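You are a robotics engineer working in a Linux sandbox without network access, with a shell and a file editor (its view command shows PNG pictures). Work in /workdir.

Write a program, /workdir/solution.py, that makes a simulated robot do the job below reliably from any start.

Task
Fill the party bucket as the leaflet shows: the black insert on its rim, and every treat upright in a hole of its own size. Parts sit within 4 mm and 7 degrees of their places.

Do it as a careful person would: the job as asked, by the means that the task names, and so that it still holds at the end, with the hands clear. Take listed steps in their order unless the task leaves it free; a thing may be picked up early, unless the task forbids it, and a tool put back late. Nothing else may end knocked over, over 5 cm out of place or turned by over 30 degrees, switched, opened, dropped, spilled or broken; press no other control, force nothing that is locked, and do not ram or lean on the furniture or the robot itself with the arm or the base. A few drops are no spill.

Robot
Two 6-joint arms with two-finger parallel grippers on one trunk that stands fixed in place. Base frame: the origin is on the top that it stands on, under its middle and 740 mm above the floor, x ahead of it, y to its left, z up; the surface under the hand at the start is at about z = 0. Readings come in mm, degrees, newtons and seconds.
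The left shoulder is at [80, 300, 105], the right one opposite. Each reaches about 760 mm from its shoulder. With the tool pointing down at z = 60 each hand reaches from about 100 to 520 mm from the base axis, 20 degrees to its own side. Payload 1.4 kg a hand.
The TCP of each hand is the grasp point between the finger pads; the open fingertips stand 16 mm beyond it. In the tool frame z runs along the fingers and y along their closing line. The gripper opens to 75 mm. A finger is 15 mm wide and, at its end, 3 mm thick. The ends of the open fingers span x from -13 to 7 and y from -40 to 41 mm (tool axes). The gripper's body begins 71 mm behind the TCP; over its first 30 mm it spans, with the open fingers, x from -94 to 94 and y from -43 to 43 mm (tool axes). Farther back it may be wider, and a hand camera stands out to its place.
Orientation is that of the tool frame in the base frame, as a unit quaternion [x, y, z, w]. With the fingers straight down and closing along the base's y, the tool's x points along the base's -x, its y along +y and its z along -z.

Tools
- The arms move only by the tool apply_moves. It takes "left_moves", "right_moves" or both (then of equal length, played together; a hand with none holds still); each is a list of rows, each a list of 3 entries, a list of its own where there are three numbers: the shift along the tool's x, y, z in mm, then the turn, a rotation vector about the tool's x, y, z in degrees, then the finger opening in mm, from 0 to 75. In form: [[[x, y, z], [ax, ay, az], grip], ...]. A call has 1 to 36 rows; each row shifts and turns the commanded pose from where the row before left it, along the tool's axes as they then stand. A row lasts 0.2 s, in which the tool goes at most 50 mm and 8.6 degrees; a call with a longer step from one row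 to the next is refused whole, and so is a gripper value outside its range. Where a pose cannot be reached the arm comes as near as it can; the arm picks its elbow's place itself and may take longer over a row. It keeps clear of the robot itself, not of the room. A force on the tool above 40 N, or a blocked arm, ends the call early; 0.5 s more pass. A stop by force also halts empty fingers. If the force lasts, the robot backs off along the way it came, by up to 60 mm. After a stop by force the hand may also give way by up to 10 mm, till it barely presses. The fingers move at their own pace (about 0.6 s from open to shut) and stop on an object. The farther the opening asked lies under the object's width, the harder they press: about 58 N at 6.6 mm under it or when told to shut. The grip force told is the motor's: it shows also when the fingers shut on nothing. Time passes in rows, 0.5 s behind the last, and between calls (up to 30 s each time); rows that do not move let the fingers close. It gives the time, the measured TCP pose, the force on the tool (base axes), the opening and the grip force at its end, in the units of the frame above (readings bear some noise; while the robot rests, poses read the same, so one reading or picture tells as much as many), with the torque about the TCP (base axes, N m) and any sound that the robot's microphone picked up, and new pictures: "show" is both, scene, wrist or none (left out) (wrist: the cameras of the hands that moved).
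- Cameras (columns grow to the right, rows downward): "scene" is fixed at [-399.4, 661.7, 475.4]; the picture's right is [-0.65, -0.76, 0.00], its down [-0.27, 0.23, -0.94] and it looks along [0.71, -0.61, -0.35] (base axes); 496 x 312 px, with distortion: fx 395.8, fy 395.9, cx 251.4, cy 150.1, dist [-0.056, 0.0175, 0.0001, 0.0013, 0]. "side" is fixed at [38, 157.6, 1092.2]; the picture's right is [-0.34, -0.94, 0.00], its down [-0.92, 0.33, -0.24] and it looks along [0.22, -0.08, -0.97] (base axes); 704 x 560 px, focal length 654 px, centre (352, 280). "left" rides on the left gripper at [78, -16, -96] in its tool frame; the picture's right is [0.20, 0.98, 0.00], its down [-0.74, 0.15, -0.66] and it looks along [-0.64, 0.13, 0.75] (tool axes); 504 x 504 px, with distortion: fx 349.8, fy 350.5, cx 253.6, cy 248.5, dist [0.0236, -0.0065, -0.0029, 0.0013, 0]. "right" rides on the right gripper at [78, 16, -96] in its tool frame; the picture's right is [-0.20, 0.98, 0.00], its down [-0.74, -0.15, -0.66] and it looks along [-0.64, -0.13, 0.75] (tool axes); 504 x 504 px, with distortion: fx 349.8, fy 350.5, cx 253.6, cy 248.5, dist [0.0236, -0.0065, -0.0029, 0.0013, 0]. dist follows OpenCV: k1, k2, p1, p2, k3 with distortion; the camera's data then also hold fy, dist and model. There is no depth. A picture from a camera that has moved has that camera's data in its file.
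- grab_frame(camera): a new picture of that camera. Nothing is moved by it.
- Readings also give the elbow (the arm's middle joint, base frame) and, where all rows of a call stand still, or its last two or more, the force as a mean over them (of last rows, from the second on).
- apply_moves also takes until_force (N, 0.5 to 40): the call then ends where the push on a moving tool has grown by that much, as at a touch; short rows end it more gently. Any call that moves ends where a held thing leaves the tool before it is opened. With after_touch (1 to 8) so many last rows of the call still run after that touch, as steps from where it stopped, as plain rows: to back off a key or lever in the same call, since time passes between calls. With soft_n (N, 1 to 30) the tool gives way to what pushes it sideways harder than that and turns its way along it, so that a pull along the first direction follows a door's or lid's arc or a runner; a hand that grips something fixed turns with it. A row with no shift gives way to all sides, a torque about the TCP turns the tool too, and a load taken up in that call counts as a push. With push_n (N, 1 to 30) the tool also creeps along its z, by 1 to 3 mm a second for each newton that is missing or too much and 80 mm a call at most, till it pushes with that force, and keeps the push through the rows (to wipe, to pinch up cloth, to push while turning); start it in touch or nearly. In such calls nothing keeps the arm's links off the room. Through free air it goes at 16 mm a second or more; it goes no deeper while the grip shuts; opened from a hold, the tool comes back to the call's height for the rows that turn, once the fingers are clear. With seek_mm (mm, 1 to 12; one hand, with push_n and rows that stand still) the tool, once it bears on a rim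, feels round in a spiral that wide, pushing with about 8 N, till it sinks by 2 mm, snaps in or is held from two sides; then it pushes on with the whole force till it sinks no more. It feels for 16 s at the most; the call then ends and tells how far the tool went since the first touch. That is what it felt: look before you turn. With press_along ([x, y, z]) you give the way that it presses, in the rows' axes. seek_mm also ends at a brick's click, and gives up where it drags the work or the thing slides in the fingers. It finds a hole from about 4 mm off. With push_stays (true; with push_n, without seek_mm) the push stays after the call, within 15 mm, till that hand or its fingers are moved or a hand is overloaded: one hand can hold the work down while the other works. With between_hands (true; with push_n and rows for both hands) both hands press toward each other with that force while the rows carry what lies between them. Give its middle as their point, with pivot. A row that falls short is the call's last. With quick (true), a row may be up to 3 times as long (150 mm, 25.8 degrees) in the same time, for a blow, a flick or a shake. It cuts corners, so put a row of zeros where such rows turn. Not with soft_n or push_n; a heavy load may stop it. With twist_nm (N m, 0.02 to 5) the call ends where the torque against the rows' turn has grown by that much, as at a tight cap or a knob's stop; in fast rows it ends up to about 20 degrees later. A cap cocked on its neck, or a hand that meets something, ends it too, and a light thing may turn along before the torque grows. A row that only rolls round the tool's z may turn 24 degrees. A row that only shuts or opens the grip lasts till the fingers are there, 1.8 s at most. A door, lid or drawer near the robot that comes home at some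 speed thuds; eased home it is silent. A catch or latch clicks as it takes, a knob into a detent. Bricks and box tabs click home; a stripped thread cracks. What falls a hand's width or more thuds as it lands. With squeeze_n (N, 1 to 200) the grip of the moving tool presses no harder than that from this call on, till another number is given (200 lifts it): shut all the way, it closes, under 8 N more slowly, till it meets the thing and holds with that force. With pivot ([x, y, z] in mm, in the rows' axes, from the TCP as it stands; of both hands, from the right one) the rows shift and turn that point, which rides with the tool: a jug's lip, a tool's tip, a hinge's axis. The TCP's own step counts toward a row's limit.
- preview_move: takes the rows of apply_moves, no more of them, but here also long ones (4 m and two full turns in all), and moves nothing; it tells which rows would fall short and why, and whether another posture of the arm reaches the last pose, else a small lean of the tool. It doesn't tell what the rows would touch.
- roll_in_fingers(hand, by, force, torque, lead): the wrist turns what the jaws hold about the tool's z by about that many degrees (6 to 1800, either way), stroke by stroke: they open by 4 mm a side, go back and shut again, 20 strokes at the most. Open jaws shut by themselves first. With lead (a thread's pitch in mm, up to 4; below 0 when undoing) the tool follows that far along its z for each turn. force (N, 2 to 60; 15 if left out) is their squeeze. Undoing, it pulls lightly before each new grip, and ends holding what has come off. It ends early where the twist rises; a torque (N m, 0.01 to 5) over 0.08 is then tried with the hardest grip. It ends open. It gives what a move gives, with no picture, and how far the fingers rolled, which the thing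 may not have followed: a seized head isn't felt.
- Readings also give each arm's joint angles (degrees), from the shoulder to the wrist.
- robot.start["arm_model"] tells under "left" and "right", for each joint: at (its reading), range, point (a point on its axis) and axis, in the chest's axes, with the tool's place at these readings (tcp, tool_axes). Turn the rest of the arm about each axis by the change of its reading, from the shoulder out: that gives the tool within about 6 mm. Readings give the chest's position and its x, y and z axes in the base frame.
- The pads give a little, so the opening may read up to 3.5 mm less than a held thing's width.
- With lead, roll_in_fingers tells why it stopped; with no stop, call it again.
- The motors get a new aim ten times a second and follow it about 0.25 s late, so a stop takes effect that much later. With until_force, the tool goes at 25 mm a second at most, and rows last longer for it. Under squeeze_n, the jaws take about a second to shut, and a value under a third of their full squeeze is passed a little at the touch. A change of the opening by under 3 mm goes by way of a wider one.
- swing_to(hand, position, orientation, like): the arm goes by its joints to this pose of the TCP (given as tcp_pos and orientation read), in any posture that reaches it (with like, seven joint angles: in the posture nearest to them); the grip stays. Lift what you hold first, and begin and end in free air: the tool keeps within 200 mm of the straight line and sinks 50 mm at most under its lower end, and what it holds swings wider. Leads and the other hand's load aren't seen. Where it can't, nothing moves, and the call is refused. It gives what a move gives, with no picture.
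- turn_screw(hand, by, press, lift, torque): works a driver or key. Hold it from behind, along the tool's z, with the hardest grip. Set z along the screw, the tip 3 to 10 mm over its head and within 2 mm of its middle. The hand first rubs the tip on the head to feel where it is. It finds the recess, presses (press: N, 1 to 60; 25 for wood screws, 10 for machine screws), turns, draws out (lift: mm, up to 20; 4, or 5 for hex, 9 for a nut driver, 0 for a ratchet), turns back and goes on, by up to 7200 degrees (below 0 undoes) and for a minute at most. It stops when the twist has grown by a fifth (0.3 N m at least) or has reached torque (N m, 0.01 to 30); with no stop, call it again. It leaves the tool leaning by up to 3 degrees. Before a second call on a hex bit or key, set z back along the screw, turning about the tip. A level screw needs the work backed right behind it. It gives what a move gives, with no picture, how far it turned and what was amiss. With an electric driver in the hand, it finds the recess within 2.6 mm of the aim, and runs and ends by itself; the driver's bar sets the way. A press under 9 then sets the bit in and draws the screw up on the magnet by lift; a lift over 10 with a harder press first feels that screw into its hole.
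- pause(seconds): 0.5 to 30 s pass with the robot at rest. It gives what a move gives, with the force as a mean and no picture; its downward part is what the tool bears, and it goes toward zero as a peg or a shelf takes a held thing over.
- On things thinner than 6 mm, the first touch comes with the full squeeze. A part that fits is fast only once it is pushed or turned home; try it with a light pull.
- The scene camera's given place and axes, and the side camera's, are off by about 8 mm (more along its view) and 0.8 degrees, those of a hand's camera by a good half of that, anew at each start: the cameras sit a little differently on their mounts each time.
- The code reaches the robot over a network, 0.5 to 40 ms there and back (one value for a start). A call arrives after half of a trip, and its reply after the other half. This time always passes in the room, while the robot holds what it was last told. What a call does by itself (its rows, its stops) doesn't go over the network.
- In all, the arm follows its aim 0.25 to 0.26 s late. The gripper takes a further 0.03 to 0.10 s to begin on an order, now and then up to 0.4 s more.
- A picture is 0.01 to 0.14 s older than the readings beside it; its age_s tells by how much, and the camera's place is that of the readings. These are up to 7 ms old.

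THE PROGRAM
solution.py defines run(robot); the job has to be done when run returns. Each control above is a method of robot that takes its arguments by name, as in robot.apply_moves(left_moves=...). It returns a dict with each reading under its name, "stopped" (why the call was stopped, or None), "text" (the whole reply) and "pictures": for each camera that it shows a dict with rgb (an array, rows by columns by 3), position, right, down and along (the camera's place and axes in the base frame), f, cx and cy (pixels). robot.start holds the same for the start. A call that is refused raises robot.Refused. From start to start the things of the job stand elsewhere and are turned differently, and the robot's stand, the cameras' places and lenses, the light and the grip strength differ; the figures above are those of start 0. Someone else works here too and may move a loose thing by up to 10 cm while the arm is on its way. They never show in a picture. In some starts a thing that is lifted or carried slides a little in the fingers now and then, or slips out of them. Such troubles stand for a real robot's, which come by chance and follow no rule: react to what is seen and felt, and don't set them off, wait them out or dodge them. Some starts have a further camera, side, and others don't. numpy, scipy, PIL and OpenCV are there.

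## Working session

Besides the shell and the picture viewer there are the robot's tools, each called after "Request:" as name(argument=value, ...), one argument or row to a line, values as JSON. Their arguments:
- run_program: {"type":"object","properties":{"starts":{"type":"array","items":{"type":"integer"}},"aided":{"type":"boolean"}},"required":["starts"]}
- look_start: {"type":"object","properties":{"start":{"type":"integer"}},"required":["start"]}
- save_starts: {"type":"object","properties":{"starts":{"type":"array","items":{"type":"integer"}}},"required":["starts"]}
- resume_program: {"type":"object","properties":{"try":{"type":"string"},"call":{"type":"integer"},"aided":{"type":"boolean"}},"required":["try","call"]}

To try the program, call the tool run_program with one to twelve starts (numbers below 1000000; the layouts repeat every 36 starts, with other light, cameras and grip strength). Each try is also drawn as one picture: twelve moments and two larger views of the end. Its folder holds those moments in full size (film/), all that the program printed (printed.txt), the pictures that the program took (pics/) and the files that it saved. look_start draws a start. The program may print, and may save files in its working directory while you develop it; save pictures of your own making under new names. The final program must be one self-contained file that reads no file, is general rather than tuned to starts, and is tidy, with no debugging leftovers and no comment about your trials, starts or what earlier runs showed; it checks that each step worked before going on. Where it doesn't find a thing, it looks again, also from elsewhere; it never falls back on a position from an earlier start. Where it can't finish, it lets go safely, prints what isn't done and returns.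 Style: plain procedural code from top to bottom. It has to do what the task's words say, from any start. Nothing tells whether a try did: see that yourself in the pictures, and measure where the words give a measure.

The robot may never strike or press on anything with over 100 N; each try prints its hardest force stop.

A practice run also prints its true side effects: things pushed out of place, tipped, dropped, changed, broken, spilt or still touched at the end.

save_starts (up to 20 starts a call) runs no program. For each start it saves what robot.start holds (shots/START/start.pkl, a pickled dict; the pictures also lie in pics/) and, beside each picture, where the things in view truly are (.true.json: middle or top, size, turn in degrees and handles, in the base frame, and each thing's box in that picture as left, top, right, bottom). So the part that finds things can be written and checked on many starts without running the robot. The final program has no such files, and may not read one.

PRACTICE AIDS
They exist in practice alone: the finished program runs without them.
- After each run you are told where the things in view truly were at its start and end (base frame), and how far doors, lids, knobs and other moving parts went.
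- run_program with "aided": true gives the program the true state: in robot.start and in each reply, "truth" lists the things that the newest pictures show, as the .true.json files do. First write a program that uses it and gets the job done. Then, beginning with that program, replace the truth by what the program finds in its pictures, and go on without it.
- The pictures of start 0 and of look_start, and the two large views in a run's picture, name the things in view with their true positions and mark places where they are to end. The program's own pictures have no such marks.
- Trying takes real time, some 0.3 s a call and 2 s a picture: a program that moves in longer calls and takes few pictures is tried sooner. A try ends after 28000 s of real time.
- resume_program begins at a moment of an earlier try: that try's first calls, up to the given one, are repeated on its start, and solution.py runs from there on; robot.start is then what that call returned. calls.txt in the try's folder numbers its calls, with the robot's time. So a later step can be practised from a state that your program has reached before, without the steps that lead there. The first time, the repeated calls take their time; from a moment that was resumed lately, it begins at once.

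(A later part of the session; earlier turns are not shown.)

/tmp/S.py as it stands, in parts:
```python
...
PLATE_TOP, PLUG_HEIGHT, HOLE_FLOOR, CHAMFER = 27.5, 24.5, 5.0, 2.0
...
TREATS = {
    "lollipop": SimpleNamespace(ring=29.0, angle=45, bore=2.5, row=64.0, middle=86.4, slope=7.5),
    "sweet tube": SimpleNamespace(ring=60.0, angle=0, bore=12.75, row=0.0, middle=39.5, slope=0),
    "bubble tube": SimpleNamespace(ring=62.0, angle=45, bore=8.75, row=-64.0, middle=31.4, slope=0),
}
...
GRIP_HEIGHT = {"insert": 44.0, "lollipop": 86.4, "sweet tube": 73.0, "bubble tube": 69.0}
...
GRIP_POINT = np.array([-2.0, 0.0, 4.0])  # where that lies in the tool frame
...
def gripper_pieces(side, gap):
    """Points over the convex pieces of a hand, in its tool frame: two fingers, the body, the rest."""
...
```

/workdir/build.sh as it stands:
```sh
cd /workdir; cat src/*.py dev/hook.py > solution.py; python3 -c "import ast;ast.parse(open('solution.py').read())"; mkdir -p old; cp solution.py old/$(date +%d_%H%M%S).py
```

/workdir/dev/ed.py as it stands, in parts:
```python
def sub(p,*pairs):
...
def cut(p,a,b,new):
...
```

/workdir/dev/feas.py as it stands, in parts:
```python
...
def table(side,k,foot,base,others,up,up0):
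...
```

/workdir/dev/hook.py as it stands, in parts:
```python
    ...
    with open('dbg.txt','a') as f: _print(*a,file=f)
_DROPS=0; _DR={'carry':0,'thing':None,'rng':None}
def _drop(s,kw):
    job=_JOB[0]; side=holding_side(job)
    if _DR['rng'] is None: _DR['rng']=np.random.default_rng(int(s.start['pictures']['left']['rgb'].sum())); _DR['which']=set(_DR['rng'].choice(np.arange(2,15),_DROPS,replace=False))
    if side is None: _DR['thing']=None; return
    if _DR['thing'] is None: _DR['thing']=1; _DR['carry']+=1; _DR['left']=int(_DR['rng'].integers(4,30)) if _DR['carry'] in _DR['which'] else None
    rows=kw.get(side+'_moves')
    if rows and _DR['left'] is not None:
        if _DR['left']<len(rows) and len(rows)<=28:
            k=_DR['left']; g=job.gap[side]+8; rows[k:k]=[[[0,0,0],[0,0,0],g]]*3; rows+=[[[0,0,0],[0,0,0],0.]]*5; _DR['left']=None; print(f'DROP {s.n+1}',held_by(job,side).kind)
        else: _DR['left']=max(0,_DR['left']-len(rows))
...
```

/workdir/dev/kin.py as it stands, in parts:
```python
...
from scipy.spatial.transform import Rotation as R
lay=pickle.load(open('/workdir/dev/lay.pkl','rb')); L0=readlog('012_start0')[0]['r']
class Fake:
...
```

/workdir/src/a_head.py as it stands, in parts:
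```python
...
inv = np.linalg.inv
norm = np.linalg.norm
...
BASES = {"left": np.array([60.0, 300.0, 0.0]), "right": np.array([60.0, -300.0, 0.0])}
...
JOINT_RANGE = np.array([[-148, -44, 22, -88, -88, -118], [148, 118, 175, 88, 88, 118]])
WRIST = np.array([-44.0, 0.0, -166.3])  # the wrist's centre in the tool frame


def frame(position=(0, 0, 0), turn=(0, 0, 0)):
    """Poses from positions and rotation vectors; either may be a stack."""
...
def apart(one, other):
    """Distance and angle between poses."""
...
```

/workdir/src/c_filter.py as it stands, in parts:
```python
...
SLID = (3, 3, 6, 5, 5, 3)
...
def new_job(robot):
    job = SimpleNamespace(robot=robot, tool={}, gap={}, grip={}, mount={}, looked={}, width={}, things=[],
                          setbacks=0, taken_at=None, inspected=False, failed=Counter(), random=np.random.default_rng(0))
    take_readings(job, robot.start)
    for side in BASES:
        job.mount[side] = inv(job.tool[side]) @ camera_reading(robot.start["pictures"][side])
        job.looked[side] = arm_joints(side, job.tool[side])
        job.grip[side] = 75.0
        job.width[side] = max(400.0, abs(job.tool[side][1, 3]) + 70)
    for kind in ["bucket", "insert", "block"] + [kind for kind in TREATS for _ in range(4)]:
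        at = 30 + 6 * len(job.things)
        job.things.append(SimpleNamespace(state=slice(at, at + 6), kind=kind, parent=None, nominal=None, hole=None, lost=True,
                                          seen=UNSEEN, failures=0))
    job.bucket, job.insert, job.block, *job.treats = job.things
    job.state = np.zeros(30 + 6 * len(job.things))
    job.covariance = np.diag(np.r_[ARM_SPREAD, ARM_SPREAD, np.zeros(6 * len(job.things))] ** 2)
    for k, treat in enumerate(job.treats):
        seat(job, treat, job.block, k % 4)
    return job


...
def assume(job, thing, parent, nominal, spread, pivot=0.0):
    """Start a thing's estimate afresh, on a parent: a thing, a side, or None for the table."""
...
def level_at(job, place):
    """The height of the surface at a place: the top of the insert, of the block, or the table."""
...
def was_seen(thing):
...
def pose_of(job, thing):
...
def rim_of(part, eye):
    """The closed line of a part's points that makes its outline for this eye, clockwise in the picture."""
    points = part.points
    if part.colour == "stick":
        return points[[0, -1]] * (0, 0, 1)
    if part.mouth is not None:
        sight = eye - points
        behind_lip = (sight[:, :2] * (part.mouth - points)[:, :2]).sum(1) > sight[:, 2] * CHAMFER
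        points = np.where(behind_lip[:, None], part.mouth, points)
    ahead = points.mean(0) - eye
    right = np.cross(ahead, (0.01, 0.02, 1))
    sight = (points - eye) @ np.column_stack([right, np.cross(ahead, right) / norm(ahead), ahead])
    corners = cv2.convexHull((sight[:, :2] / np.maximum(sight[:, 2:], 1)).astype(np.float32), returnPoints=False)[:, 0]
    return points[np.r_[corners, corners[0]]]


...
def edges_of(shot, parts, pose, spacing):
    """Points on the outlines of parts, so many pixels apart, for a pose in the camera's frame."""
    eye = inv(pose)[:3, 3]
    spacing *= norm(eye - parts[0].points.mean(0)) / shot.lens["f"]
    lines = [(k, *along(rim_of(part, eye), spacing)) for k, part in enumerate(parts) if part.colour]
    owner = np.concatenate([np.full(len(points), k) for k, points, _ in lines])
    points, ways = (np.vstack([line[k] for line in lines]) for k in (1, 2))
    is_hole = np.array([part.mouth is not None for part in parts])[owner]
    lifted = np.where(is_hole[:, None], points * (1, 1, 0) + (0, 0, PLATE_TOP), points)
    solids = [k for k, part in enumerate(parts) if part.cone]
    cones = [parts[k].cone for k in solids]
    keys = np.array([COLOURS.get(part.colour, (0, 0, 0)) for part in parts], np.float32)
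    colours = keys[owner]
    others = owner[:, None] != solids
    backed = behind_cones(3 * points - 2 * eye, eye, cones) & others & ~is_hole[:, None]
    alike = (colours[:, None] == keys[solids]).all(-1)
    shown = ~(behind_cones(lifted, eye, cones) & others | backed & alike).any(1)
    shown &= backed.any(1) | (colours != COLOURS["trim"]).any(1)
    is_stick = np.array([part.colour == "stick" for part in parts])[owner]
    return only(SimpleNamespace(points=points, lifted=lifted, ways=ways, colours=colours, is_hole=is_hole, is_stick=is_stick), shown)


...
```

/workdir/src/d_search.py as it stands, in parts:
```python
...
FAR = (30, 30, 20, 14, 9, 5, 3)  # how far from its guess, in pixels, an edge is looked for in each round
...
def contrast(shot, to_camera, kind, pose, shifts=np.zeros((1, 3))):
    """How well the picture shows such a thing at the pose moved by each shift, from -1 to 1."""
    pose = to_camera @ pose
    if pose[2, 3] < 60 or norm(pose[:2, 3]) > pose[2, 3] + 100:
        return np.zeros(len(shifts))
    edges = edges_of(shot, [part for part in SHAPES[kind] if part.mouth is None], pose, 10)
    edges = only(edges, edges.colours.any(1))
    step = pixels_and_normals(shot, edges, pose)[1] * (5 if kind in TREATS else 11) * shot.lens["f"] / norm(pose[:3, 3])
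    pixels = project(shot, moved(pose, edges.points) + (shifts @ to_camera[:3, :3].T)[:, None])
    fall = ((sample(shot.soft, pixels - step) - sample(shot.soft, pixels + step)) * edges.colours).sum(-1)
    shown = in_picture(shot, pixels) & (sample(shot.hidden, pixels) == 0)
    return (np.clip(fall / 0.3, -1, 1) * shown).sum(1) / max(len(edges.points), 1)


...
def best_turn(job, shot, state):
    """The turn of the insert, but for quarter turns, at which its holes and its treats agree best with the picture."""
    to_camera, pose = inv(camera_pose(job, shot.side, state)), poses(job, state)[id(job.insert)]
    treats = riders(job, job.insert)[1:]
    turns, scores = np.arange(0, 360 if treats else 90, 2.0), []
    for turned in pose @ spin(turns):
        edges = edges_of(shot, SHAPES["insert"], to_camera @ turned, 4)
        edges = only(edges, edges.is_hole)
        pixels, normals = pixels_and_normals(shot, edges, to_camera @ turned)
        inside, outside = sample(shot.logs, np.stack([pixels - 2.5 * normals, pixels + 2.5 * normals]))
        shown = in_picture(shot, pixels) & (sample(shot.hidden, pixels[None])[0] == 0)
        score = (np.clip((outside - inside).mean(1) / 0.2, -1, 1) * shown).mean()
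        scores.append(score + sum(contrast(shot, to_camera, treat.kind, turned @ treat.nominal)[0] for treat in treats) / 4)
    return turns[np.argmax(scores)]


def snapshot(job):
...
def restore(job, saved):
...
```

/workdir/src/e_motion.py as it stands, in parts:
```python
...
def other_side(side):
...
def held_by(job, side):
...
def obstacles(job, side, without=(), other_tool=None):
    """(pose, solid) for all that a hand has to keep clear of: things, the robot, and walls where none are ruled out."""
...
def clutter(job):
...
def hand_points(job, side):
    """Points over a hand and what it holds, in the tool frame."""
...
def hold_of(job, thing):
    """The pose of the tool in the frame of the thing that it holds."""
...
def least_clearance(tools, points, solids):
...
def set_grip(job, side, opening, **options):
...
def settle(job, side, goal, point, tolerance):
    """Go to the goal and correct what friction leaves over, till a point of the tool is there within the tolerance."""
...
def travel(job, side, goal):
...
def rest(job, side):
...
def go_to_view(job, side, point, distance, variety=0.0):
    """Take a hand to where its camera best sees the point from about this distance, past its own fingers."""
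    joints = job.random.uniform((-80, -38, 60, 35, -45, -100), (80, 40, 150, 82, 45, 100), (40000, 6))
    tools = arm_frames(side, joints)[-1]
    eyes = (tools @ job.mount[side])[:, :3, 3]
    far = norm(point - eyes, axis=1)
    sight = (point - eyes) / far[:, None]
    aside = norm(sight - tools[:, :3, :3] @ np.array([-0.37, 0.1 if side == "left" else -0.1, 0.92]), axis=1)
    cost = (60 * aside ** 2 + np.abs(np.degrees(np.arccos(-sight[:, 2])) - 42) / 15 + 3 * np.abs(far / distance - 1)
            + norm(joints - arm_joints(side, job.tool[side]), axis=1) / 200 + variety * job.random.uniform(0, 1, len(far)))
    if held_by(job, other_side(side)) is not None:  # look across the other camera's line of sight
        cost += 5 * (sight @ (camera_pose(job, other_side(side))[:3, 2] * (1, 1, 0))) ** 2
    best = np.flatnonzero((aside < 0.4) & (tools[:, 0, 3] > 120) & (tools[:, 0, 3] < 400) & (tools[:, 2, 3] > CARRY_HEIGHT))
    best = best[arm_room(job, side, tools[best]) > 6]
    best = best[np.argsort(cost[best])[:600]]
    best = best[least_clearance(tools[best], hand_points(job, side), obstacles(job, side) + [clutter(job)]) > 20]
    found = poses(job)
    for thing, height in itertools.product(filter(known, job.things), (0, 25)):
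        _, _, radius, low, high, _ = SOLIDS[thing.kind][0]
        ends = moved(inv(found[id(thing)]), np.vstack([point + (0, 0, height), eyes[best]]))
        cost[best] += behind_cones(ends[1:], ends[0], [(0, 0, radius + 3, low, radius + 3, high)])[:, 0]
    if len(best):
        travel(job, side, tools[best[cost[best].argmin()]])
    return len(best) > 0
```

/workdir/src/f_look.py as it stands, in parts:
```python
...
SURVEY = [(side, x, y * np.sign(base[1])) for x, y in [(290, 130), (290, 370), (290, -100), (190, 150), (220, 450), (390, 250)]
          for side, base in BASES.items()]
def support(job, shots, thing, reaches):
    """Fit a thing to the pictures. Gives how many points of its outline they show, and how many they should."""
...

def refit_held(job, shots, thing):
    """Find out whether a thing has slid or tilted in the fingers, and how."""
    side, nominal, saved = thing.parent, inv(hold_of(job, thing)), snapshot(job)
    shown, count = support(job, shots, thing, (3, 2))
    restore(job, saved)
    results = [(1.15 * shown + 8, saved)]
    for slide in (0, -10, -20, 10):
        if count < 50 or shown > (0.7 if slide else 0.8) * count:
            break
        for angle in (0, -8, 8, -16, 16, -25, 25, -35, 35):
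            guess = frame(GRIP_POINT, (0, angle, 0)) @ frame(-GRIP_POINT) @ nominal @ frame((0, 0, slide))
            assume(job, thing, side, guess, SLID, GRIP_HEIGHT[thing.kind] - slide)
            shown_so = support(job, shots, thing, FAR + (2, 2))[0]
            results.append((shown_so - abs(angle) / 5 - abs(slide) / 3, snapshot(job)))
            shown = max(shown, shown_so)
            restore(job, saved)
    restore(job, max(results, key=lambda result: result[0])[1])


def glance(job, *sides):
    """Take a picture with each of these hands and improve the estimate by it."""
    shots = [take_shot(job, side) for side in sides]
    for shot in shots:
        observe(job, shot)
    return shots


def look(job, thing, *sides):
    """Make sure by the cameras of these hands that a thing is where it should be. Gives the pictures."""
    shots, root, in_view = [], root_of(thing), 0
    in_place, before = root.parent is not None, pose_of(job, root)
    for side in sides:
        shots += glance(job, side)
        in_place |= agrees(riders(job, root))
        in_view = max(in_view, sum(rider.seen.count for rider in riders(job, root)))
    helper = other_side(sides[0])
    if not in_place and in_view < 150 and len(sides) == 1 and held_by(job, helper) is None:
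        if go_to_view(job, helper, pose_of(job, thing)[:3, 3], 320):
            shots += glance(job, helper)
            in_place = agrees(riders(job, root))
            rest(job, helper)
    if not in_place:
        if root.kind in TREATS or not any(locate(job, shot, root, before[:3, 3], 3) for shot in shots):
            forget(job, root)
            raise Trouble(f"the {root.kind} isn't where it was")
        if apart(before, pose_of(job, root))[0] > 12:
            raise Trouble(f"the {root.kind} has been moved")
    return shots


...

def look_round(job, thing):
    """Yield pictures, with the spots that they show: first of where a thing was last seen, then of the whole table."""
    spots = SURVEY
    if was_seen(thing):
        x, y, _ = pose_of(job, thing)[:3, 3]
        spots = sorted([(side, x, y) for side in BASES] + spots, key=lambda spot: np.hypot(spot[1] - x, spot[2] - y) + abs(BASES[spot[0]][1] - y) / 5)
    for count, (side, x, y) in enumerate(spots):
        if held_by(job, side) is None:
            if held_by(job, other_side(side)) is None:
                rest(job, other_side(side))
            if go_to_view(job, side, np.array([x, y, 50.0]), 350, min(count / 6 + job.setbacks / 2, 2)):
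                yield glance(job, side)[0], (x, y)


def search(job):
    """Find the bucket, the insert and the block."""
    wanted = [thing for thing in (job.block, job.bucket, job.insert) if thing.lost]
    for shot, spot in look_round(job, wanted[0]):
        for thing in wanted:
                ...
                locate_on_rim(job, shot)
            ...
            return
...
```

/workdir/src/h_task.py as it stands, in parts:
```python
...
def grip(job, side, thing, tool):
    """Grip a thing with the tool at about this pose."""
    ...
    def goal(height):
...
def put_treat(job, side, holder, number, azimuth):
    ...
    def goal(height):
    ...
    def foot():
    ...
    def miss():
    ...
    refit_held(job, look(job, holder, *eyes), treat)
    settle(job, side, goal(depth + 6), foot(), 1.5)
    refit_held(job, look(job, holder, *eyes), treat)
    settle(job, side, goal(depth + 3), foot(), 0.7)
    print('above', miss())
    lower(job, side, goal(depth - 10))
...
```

View /tmp/v.png

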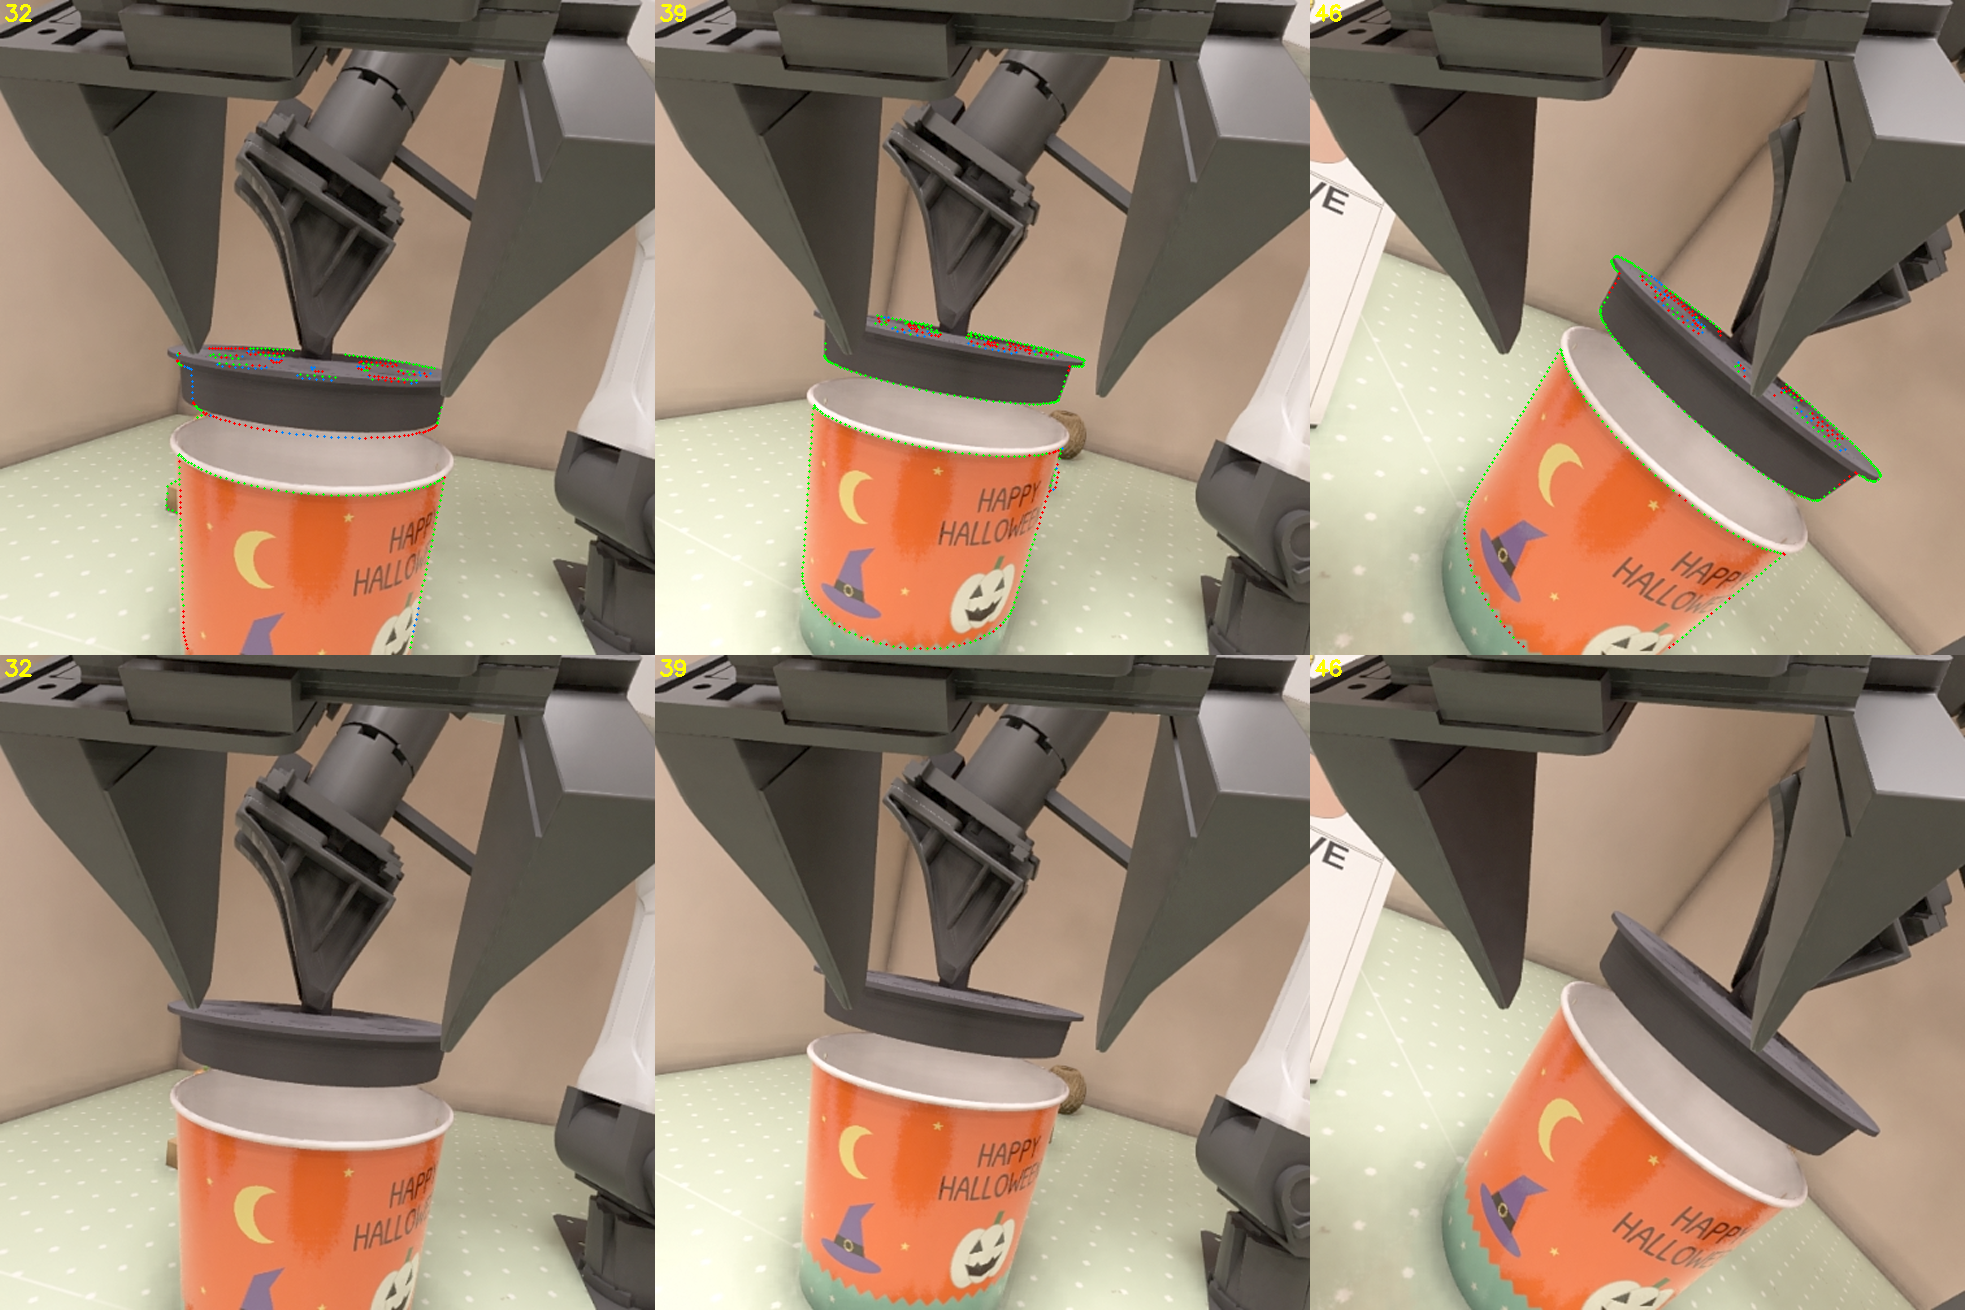

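```bash
cd /workdir/dev && cat > /tmp/e2.py <<'EOF'
import sys; sys.path.insert(0,'/workdir/dev')
from ed import *
sub('src/c_filter.py',
'''    spacing *= norm(eye - parts[0].points.mean(0)) / shot.lens["f"]
''','''    spacing *= norm(eye - parts[0].points.mean(0)) / shot.lens["f"]
    if eye[2] - PLATE_TOP < 0.3 * norm(eye[:2]):  # holes don't show at a grazing angle
        parts = [part for part in parts if part.hole is None]
''',
'''np.array([part.mouth is not None for part in parts])''','''np.array([part.hole is not None for part in parts])''',
'''    if part.mouth is not None:''','''    if part.hole is not None:''')
sub('src/d_search.py',
'''if part.mouth is None], pose, 10)''','''if part.hole is None], pose, 10)''',
'''        score = (np.clip((outside - inside).mean(1) / 0.2, -1, 1) * shown).mean()''',
'''        score = (np.clip((outside - inside).mean(1) / 0.2, -1, 1) * shown).sum() / max(len(shown), 1)''')
sub('src/e_motion.py',
'''    best = best[least_clearance(tools[best], hand_points(job, side), obstacles(job, side) + [clutter(job)]) > 20]
''','''    open_hand = np.vstack(gripper_pieces(side, FULL_OPENING))
    best = best[least_clearance(tools[best], open_hand, obstacles(job, side) + [clutter(job)]) > 20]
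''',
'''        travel(job, side, tools[best[cost[best].argmin()]])
''','''        travel(job, side, tools[best[cost[best].argmin()]])
        set_grip(job, side, FULL_OPENING)
''',
'''Take a hand to where its camera best sees the point from about this distance, past its own fingers.''',
'''Take an empty hand to where its camera best sees the point from about this distance, past its open fingers.''')
sub('src/a_head.py',
'''# the wrist's centre in the tool frame
''','''# the wrist's centre in the tool frame
FULL_OPENING = 75.0
''')
sub('src/c_filter.py','job.grip[side] = 75.0','job.grip[side] = FULL_OPENING')
cut('src/f_look.py','def refit_held','def glance','''def refit_held(job, shots, thing):
    """Find out whether a thing has slid or tilted in the fingers, and how."""
    side, nominal, saved = thing.parent, inv(hold_of(job, thing)), snapshot(job)
    shown, count = support(job, shots, thing, (3, 2))
    restore(job, saved)
    results, share = [(1.15 * shown + 8 - 0.6 * (count - shown), saved)], shown / count if count >= 50 else 1
    for slide in (0, -10, -20, 10):
        if share > (0.7 if slide else 0.8):
            break
        for angle in (0, -8, 8, -16, 16, -25, 25, -35, 35):
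            guess = frame(GRIP_POINT, (0, angle, 0)) @ frame(-GRIP_POINT) @ nominal @ frame((0, 0, slide))
            assume(job, thing, side, guess, SLID, GRIP_HEIGHT[thing.kind] - slide)
            shown_so, count_so = support(job, shots, thing, FAR + (2, 2))
            results.append((shown_so - 0.6 * (count_so - shown_so) - abs(angle) / 5 - abs(slide) / 3, snapshot(job)))
            share = max(share, shown_so / max(count, count_so))
            restore(job, saved)
    restore(job, max(results, key=lambda result: result[0])[1])


''')
sub('src/f_look.py',
'''        if apart(before, pose_of(job, root))[0] > 12:
''','''        distance, angle = apart(before, pose_of(job, root))
        if distance > 12 or angle > 8:
''')
cut('src/f_look.py','def look_round','def search(','''def look_round(job, thing):
    """Yield pictures, with the spots that they show: first of where a thing was last seen, then of the whole table."""
    spots, is_treat = SURVEY, thing.kind in TREATS
    if was_seen(thing):
        places = [pose_of(job, each)[:2, 3] for each in ([thing, job.insert, job.block] if is_treat else [thing])]
        spots = sorted([(side, *place) for place in places for side in BASES] + spots,
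                       key=lambda spot: norm(spot[1:] - places[0]) + abs(BASES[spot[0]][1] - places[0][1]) / 5)
    for count, (side, x, y) in enumerate(spots):
        if held_by(job, side) is None:
            if held_by(job, other_side(side)) is None:
                rest(job, other_side(side))
            height = 50.0 + (level_at(job, (x, y)) if is_treat else 0)
            if go_to_view(job, side, np.array([x, y, height]), 350, min(count / 6 + job.setbacks / 2, 2)):
                yield glance(job, side)[0], (x, y)


''')
sub('src/h_task.py',
'''    settle(job, side, goal(depth + 6), foot(), 1.5)
    refit_held(job, look(job, holder, *eyes), treat)
    settle(job, side, goal(depth + 3), foot(), 0.7)
''','''    for _ in range(3):
        settle(job, side, goal(depth + 6), foot(), 1.2)
        refit_held(job, look(job, holder, *eyes), treat)
        if norm(miss()[:2]) < 2:
            break
    settle(job, side, goal(depth + 3), foot(), 0.7)
''')
EOF
python3 /tmp/e2.py && export OMP_NUM_THREADS=1 OPENBLAS_NUM_THREADS=1 && K=1.3 python3 see.py 023_start126 32 39 46; python3 see.py 023_start123 25;  python3 see.py 021_start63 28; grep -h -B1 REFIT ../runs/023_start118/dbg.txt ../runs/023_start119/dbg.txt | cut -c1-140
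```

```text
32 buc118:0.98 ins136:0.91 blo9:1.00 s=2.8
39 buc158:0.99 ins132:0.98 s=1.1
46 buc147:1.00 ins193:0.93 s=0.7
25 buc121:0.90 ins110:1.00 s=4.0
28 buc145:0.28 ins152:0.40 blo44:0.95 lol50:1.00 lol21:0.95 swe60:0.97 swe30:0.90 s=3.4
  [97] l fit ins231:0.81/0.93 blo29:1.00 lol53:0.87 s=1.0
  REFIT 97 lollipop [-2.13 -0.17  0.52] [ 0.08 -0.06 -0.2 ] 55 0.8
--
  [154] r fit ins218:0.88/0.96 lol29:0.97 s=1.2
  REFIT 154 lollipop [4.19 1.02 0.04] [ 1.19 -2.5   0.13] 28 0.89
--
  [56] l fit ins283:0.86/0.98 blo17:1.00 lol78:0.53 s=1.0
  REFIT 56 lollipop [-2.02  1.    1.85] [ 1.04 -0.88 -0.08] 77 0.61
--
  [60] l fit ins325:0.84/0.98 blo16:0.94 lol77:0.71 s=1.2
  REFIT 60 lollipop [-3.51  0.04  0.81] [0.02 1.58 0.31] 80 0.69
--
  [234] l fit ins150:0.80/0.81 swe83:0.66 s=1.8
  REFIT 234 sweet tube [-2.03 -0.33  2.8 ] [-0.63 -1.43 -0.02] 85 0.56
--
  [240] l fit ins193:0.76/0.83 swe49:0.51 s=3.7
  REFIT 240 sweet tube [-1.56  0.1  -1.97] [ 0.71  3.06 -0.23] 48 0.81
--
  [401] l fit ins71:0.76/0.83 bub57:0.74 s=1.8
  REFIT 401 bubble tube [-3.05  0.93  1.87] [ 1.56 -0.    0.41] 59 0.59
--
  [405] l fit ins73:0.67/0.84 lol55:0.38 bub26:0.46 s=1.6
  REFIT 405 bubble tube [-2.3   0.91  1.06] [0.72 0.75 0.19] 26 0.38
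--
  [420] l fit ins71:0.74/0.80 lol31:0.03 bub57:0.67 s=1.8
  REFIT 420 bubble tube [-1.77  0.58  1.74] [ 0.86 -0.11  0.01] 53 0.77
--
  [423] l fit ins72:0.67/0.86 lol53:0.40 lol52:0.19 bub24:0.54 s=2.0
  REFIT 423 bubble tube [-1.54  0.86  0.77] [ 0.97 -0.08  0.  ] 24 0.5
```

```bash
cd /workdir/dev && export OMP_NUM_THREADS=1 OPENBLAS_NUM_THREADS=1 && K=1.3 python3 see.py 023_start119 55 56 60 400 401 405; sed -n 36,56p ../runs/023_start119/dbg.txt | cut -c1-150
```

```text
55 buc36:1.00 ins274:1.00/0.99 lol35:0.54 s=1.6
56 ins283:0.86/0.98 blo17:1.00 lol78:0.54 lol29:0.93 swe11:0.82 swe8:1.00 s=1.0
60 ins325:0.84/0.98 blo16:0.94 lol77:0.71 lol31:0.87 lol10:0.80 swe10:0.90 swe13:1.00 s=1.2
400 buc96:0.99 ins103:0.59/0.96 lol32:0.69 lol24:0.88 lol34:0.79 swe16:0.81 swe69:0.87 swe51:0.94 bub57:1.00 bub47:0.98 s=2.1
401 ins45:0.76/0.88 lol49:0.57 lol37:0.62 lol87:0.51 swe92:0.71 swe68:0.75 bub57:0.70 s=1.8
405 ins40:0.67/0.90 lol55:0.38 lol50:0.56 lol93:0.68 lol8:0.62 swe100:0.68 swe69:0.70 bub26:0.46 s=1.7
  [51] l fit ins153:0.78/1.00 blo34:0.97 lol79:0.80 s=2.4
  [55] r fit buc36:1.00 ins274:1.00/0.99 lol34:0.71 s=2.9
  [56] l fit ins283:0.86/0.98 blo17:1.00 lol78:0.53 s=1.0
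  REFIT 56 lollipop [-2.02  1.    1.85] [ 1.04 -0.88 -0.08] 77 0.61
  [59] r fit buc35:1.00 ins273:1.00/0.99 lol25:0.52 s=2.7
  [60] l fit ins325:0.84/0.98 blo16:0.94 lol77:0.71 s=1.2
  REFIT 60 lollipop [-3.51  0.04  0.81] [0.02 1.58 0.31] 80 0.69
above [-0.31 -0.03 26.12]
in [ -4.3  -10.38  22.51]
Trouble: the lollipop didn't enter its hole.
[66] t=131 put_treat left insert 2 157.5
  [70] l fit ins198:0.77/1.00 blo41:0.98 lol78:0.83 s=2.1
  [73] r fit buc60:0.88 ins264:1.00/1.00 lol24:0.88 s=1.6
  [74] l fit ins312:0.79/1.00 blo31:1.00 lol82:0.89 s=1.2
  [77] r fit buc59:0.88 ins262:1.00/1.00 lol24:0.88 s=1.3
  [78] l fit ins369:0.79/1.00 blo29:1.00 lol81:0.81 s=1.6
above [ 0.06  0.15 24.71]
in [-5.34  2.69 19.37]
Trouble: the lollipop didn't enter its hole.
[83] t=163 put_treat left insert 1 232.5
  [86] l fit ins210:0.96/0.97 blo28:0.93 lol87:0.94 s=2.2
```

View /tmp/v.png

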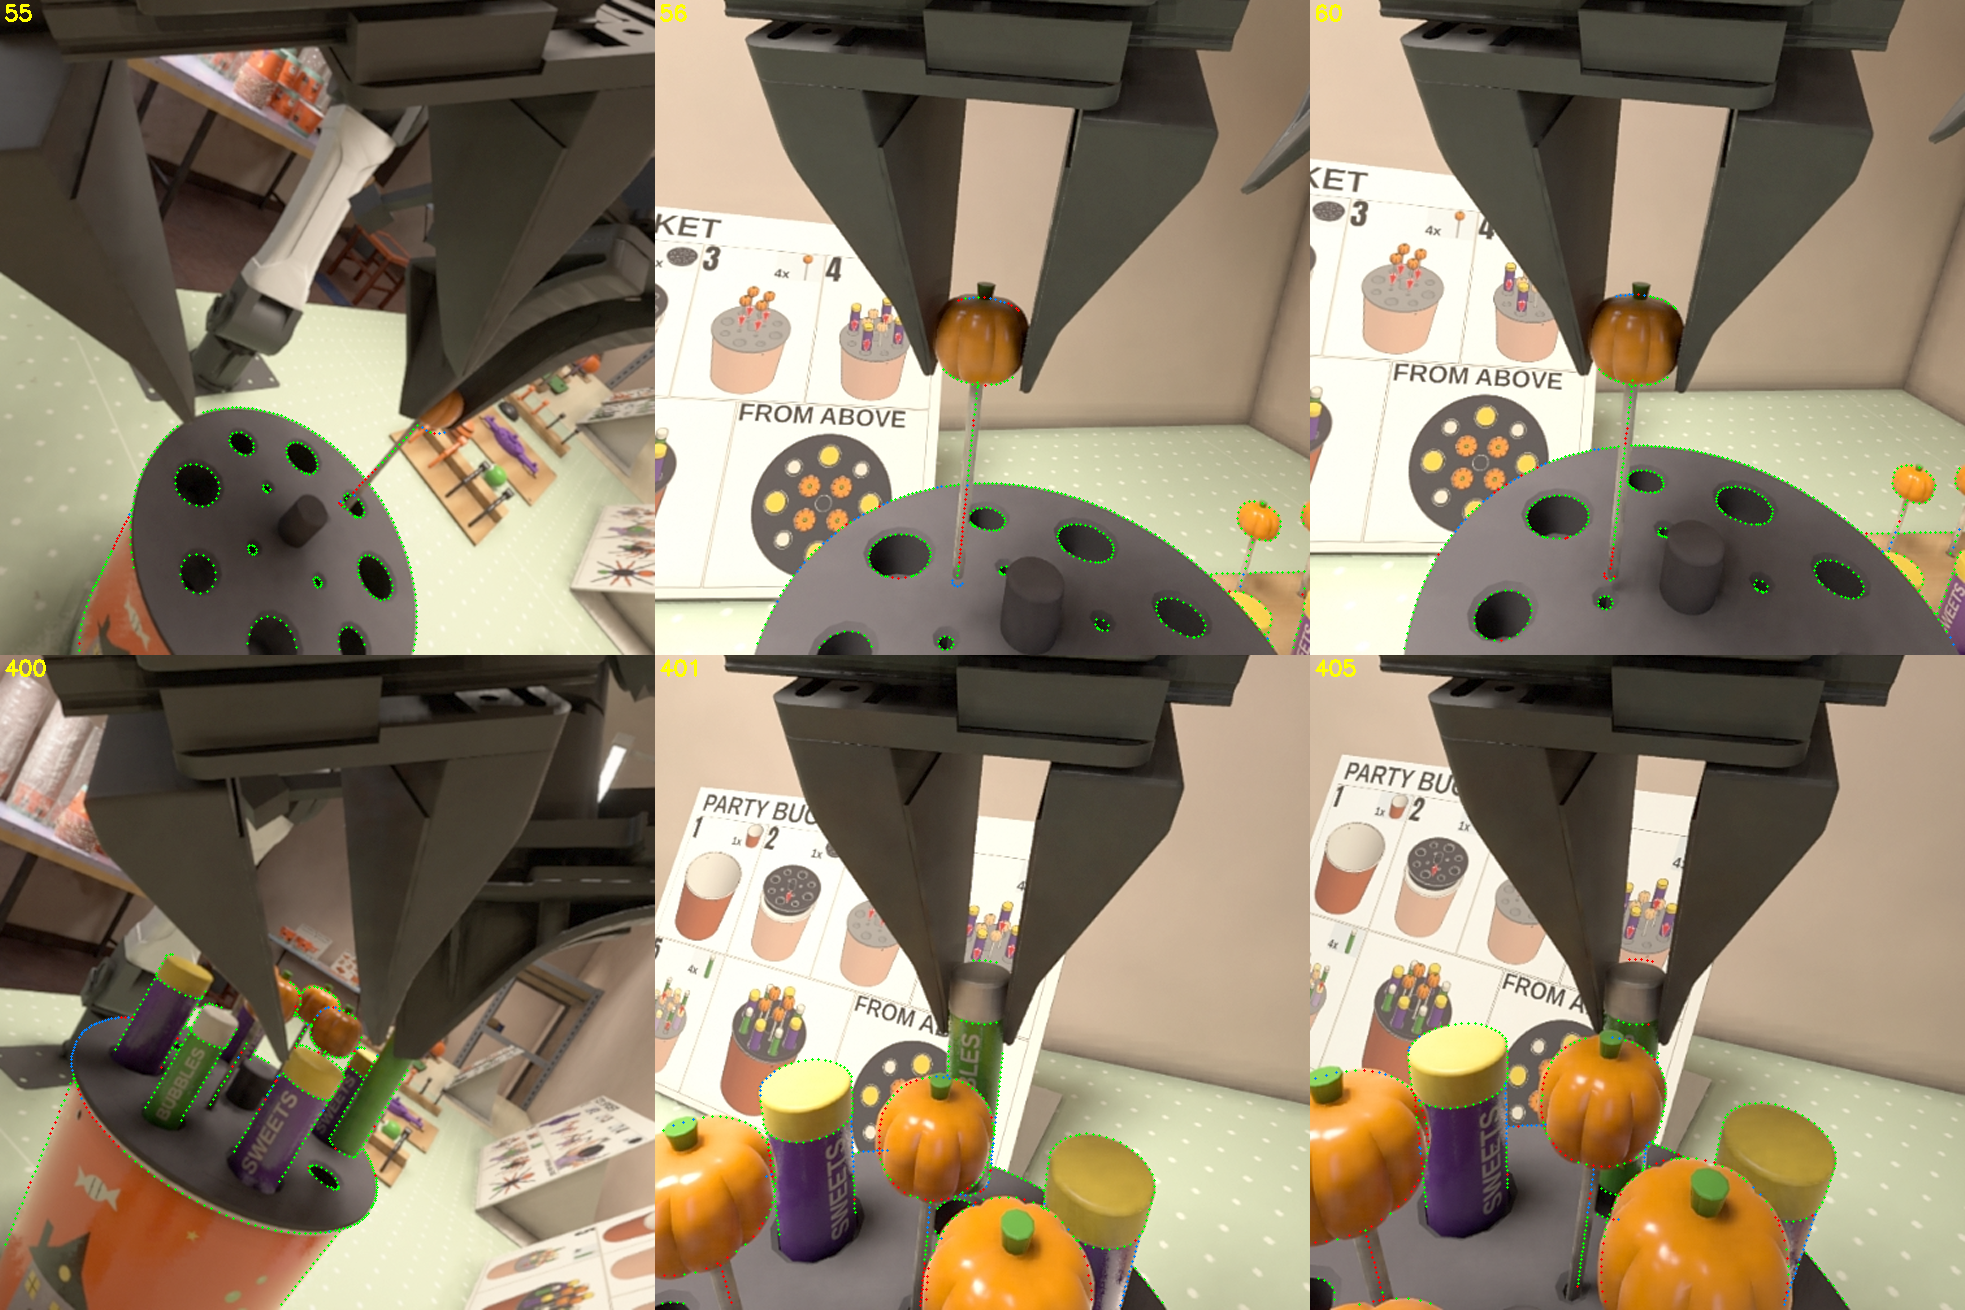

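```bash
cd /workdir && sed -i 's/^_DROPS=0;/_DROPS=1;/; s/np.arange(2,15),_DROPS/np.arange(2,14),_DROPS/' dev/hook.py && sh build.sh && cd dev && export OMP_NUM_THREADS=1 OPENBLAS_NUM_THREADS=1 && cat kin.py | head -40 && timeout 200 python3 kin.py 0 3 2>&1 | tail -5
```

```text
# kinematic dry run of the planning on the true layouts
from load import *
import time, traceback
from scipy.spatial.transform import Rotation as R
lay=pickle.load(open('/workdir/dev/lay.pkl','rb')); L0=readlog('012_start0')[0]['r']
class Fake:
    Refused=KeyboardInterrupt
    def __init__(s):
        s.start=L0; s.rows=0; s.calls=0; s.path=[]
        s.T={k:S.frame(L0[k+'_tcp_pos'],np.degrees(R.from_quat(L0[k+'_orientation']).as_rotvec())) for k in S.BASES}; s.gap={k:75. for k in S.BASES}
    def apply_moves(s,**kw):
        s.calls+=1
        for k in S.BASES:
            for sh,tu,g in kw.get(k+'_moves',[]):
                assert S.norm(sh)<=50 and S.norm(tu)<=8.6,(sh,tu)
                s.T[k]=s.T[k]@S.frame(sh,tu); s.rows+=1
                if g==0 and s.gap[k]!=0 and not S.held_by(s.job,k): s.gap[k]=s.width-1
                elif g>0: s.gap[k]=g
        r={'stopped':None}
        for k in S.BASES: r[k+'_tcp_pos']=s.T[k][:3,3]; r[k+'_orientation']=R.from_matrix(s.T[k][:3,:3]).as_quat(); r[k+'_finger_gap']=s.gap[k]; r[k+'_wrist_force']=[0,0,0]
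        return r
out=[]
S.print=lambda *a: out.append(' '.join(map(str,a))) if 'Trouble' in str(a[0]) or 'Not' in str(a[0]) else None
S.is_missing=lambda *a: False; S.glance=lambda *a: []; S.look=lambda *a,**k: []; S.refit_held=lambda *a: None; S.agrees=lambda *a,**k: True
_new=S.new_job; _take=S.take; _put=S.put_treat; _way=S.plan_way
def new_job(robot):
    robot.job=_new(robot); return robot.job
def search(job):
    l=job.robot.lay
    for t,p,y in((job.bucket,l['bucket'],0),(job.insert,l['insert'],l['iyaw']),(job.block,l['block'],l['byaw'])):
        S.assume(job,t,None,S.frame((*p,0),(0,0,y)),S.ON_TABLE)
        ac=S.moved(S.pose_of(job,t),S.SHAPES[t.kind][0].points)[:,1]; job.width={"left": max(job.width["left"], ac.max()), "right": max(job.width["right"], -ac.min())}
def take(job,side,thing,tool,*a):
    job.robot.width=S.GRIP_WIDTH[thing.kind]; out.append(f'{side[0]}{thing.kind[0]}{np.degrees(np.arccos(-tool[2,2])):.0f}'); return _take(job,side,thing,tool,*a)
def plan_way(job,side,goal):
    t=time.time(); w=_way(job,side,goal); job.robot.path.append((len(w),time.time()-t)); return w
S.new_job,S.search,S.take,S.plan_way=new_job,search,take,plan_way
S.develop=lambda *a: None; S.fit=lambda job,*a,**k: types.SimpleNamespace(state=job.state,covariance=job.covariance,surprise=0)
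if __name__=='__main__':
  for n in (map(int,sys.argv[1:]) if sys.argv[1:] else lay):
0 12 calls 273 rows 1424 stops 3 slow 0.9 cpu 42 li25 ll30 ll40 rl40 ll35 ls30 ls30 ls25 ls40 lb25 rb35 lb35 lb40
3 12 calls 265 rows 1427 stops 2 slow 0.6 cpu 35 li25 ll30 rl40 ll30 ll30 ls30 ls25 ls35 ls30 lb25 lb40 rb40 lb30
```

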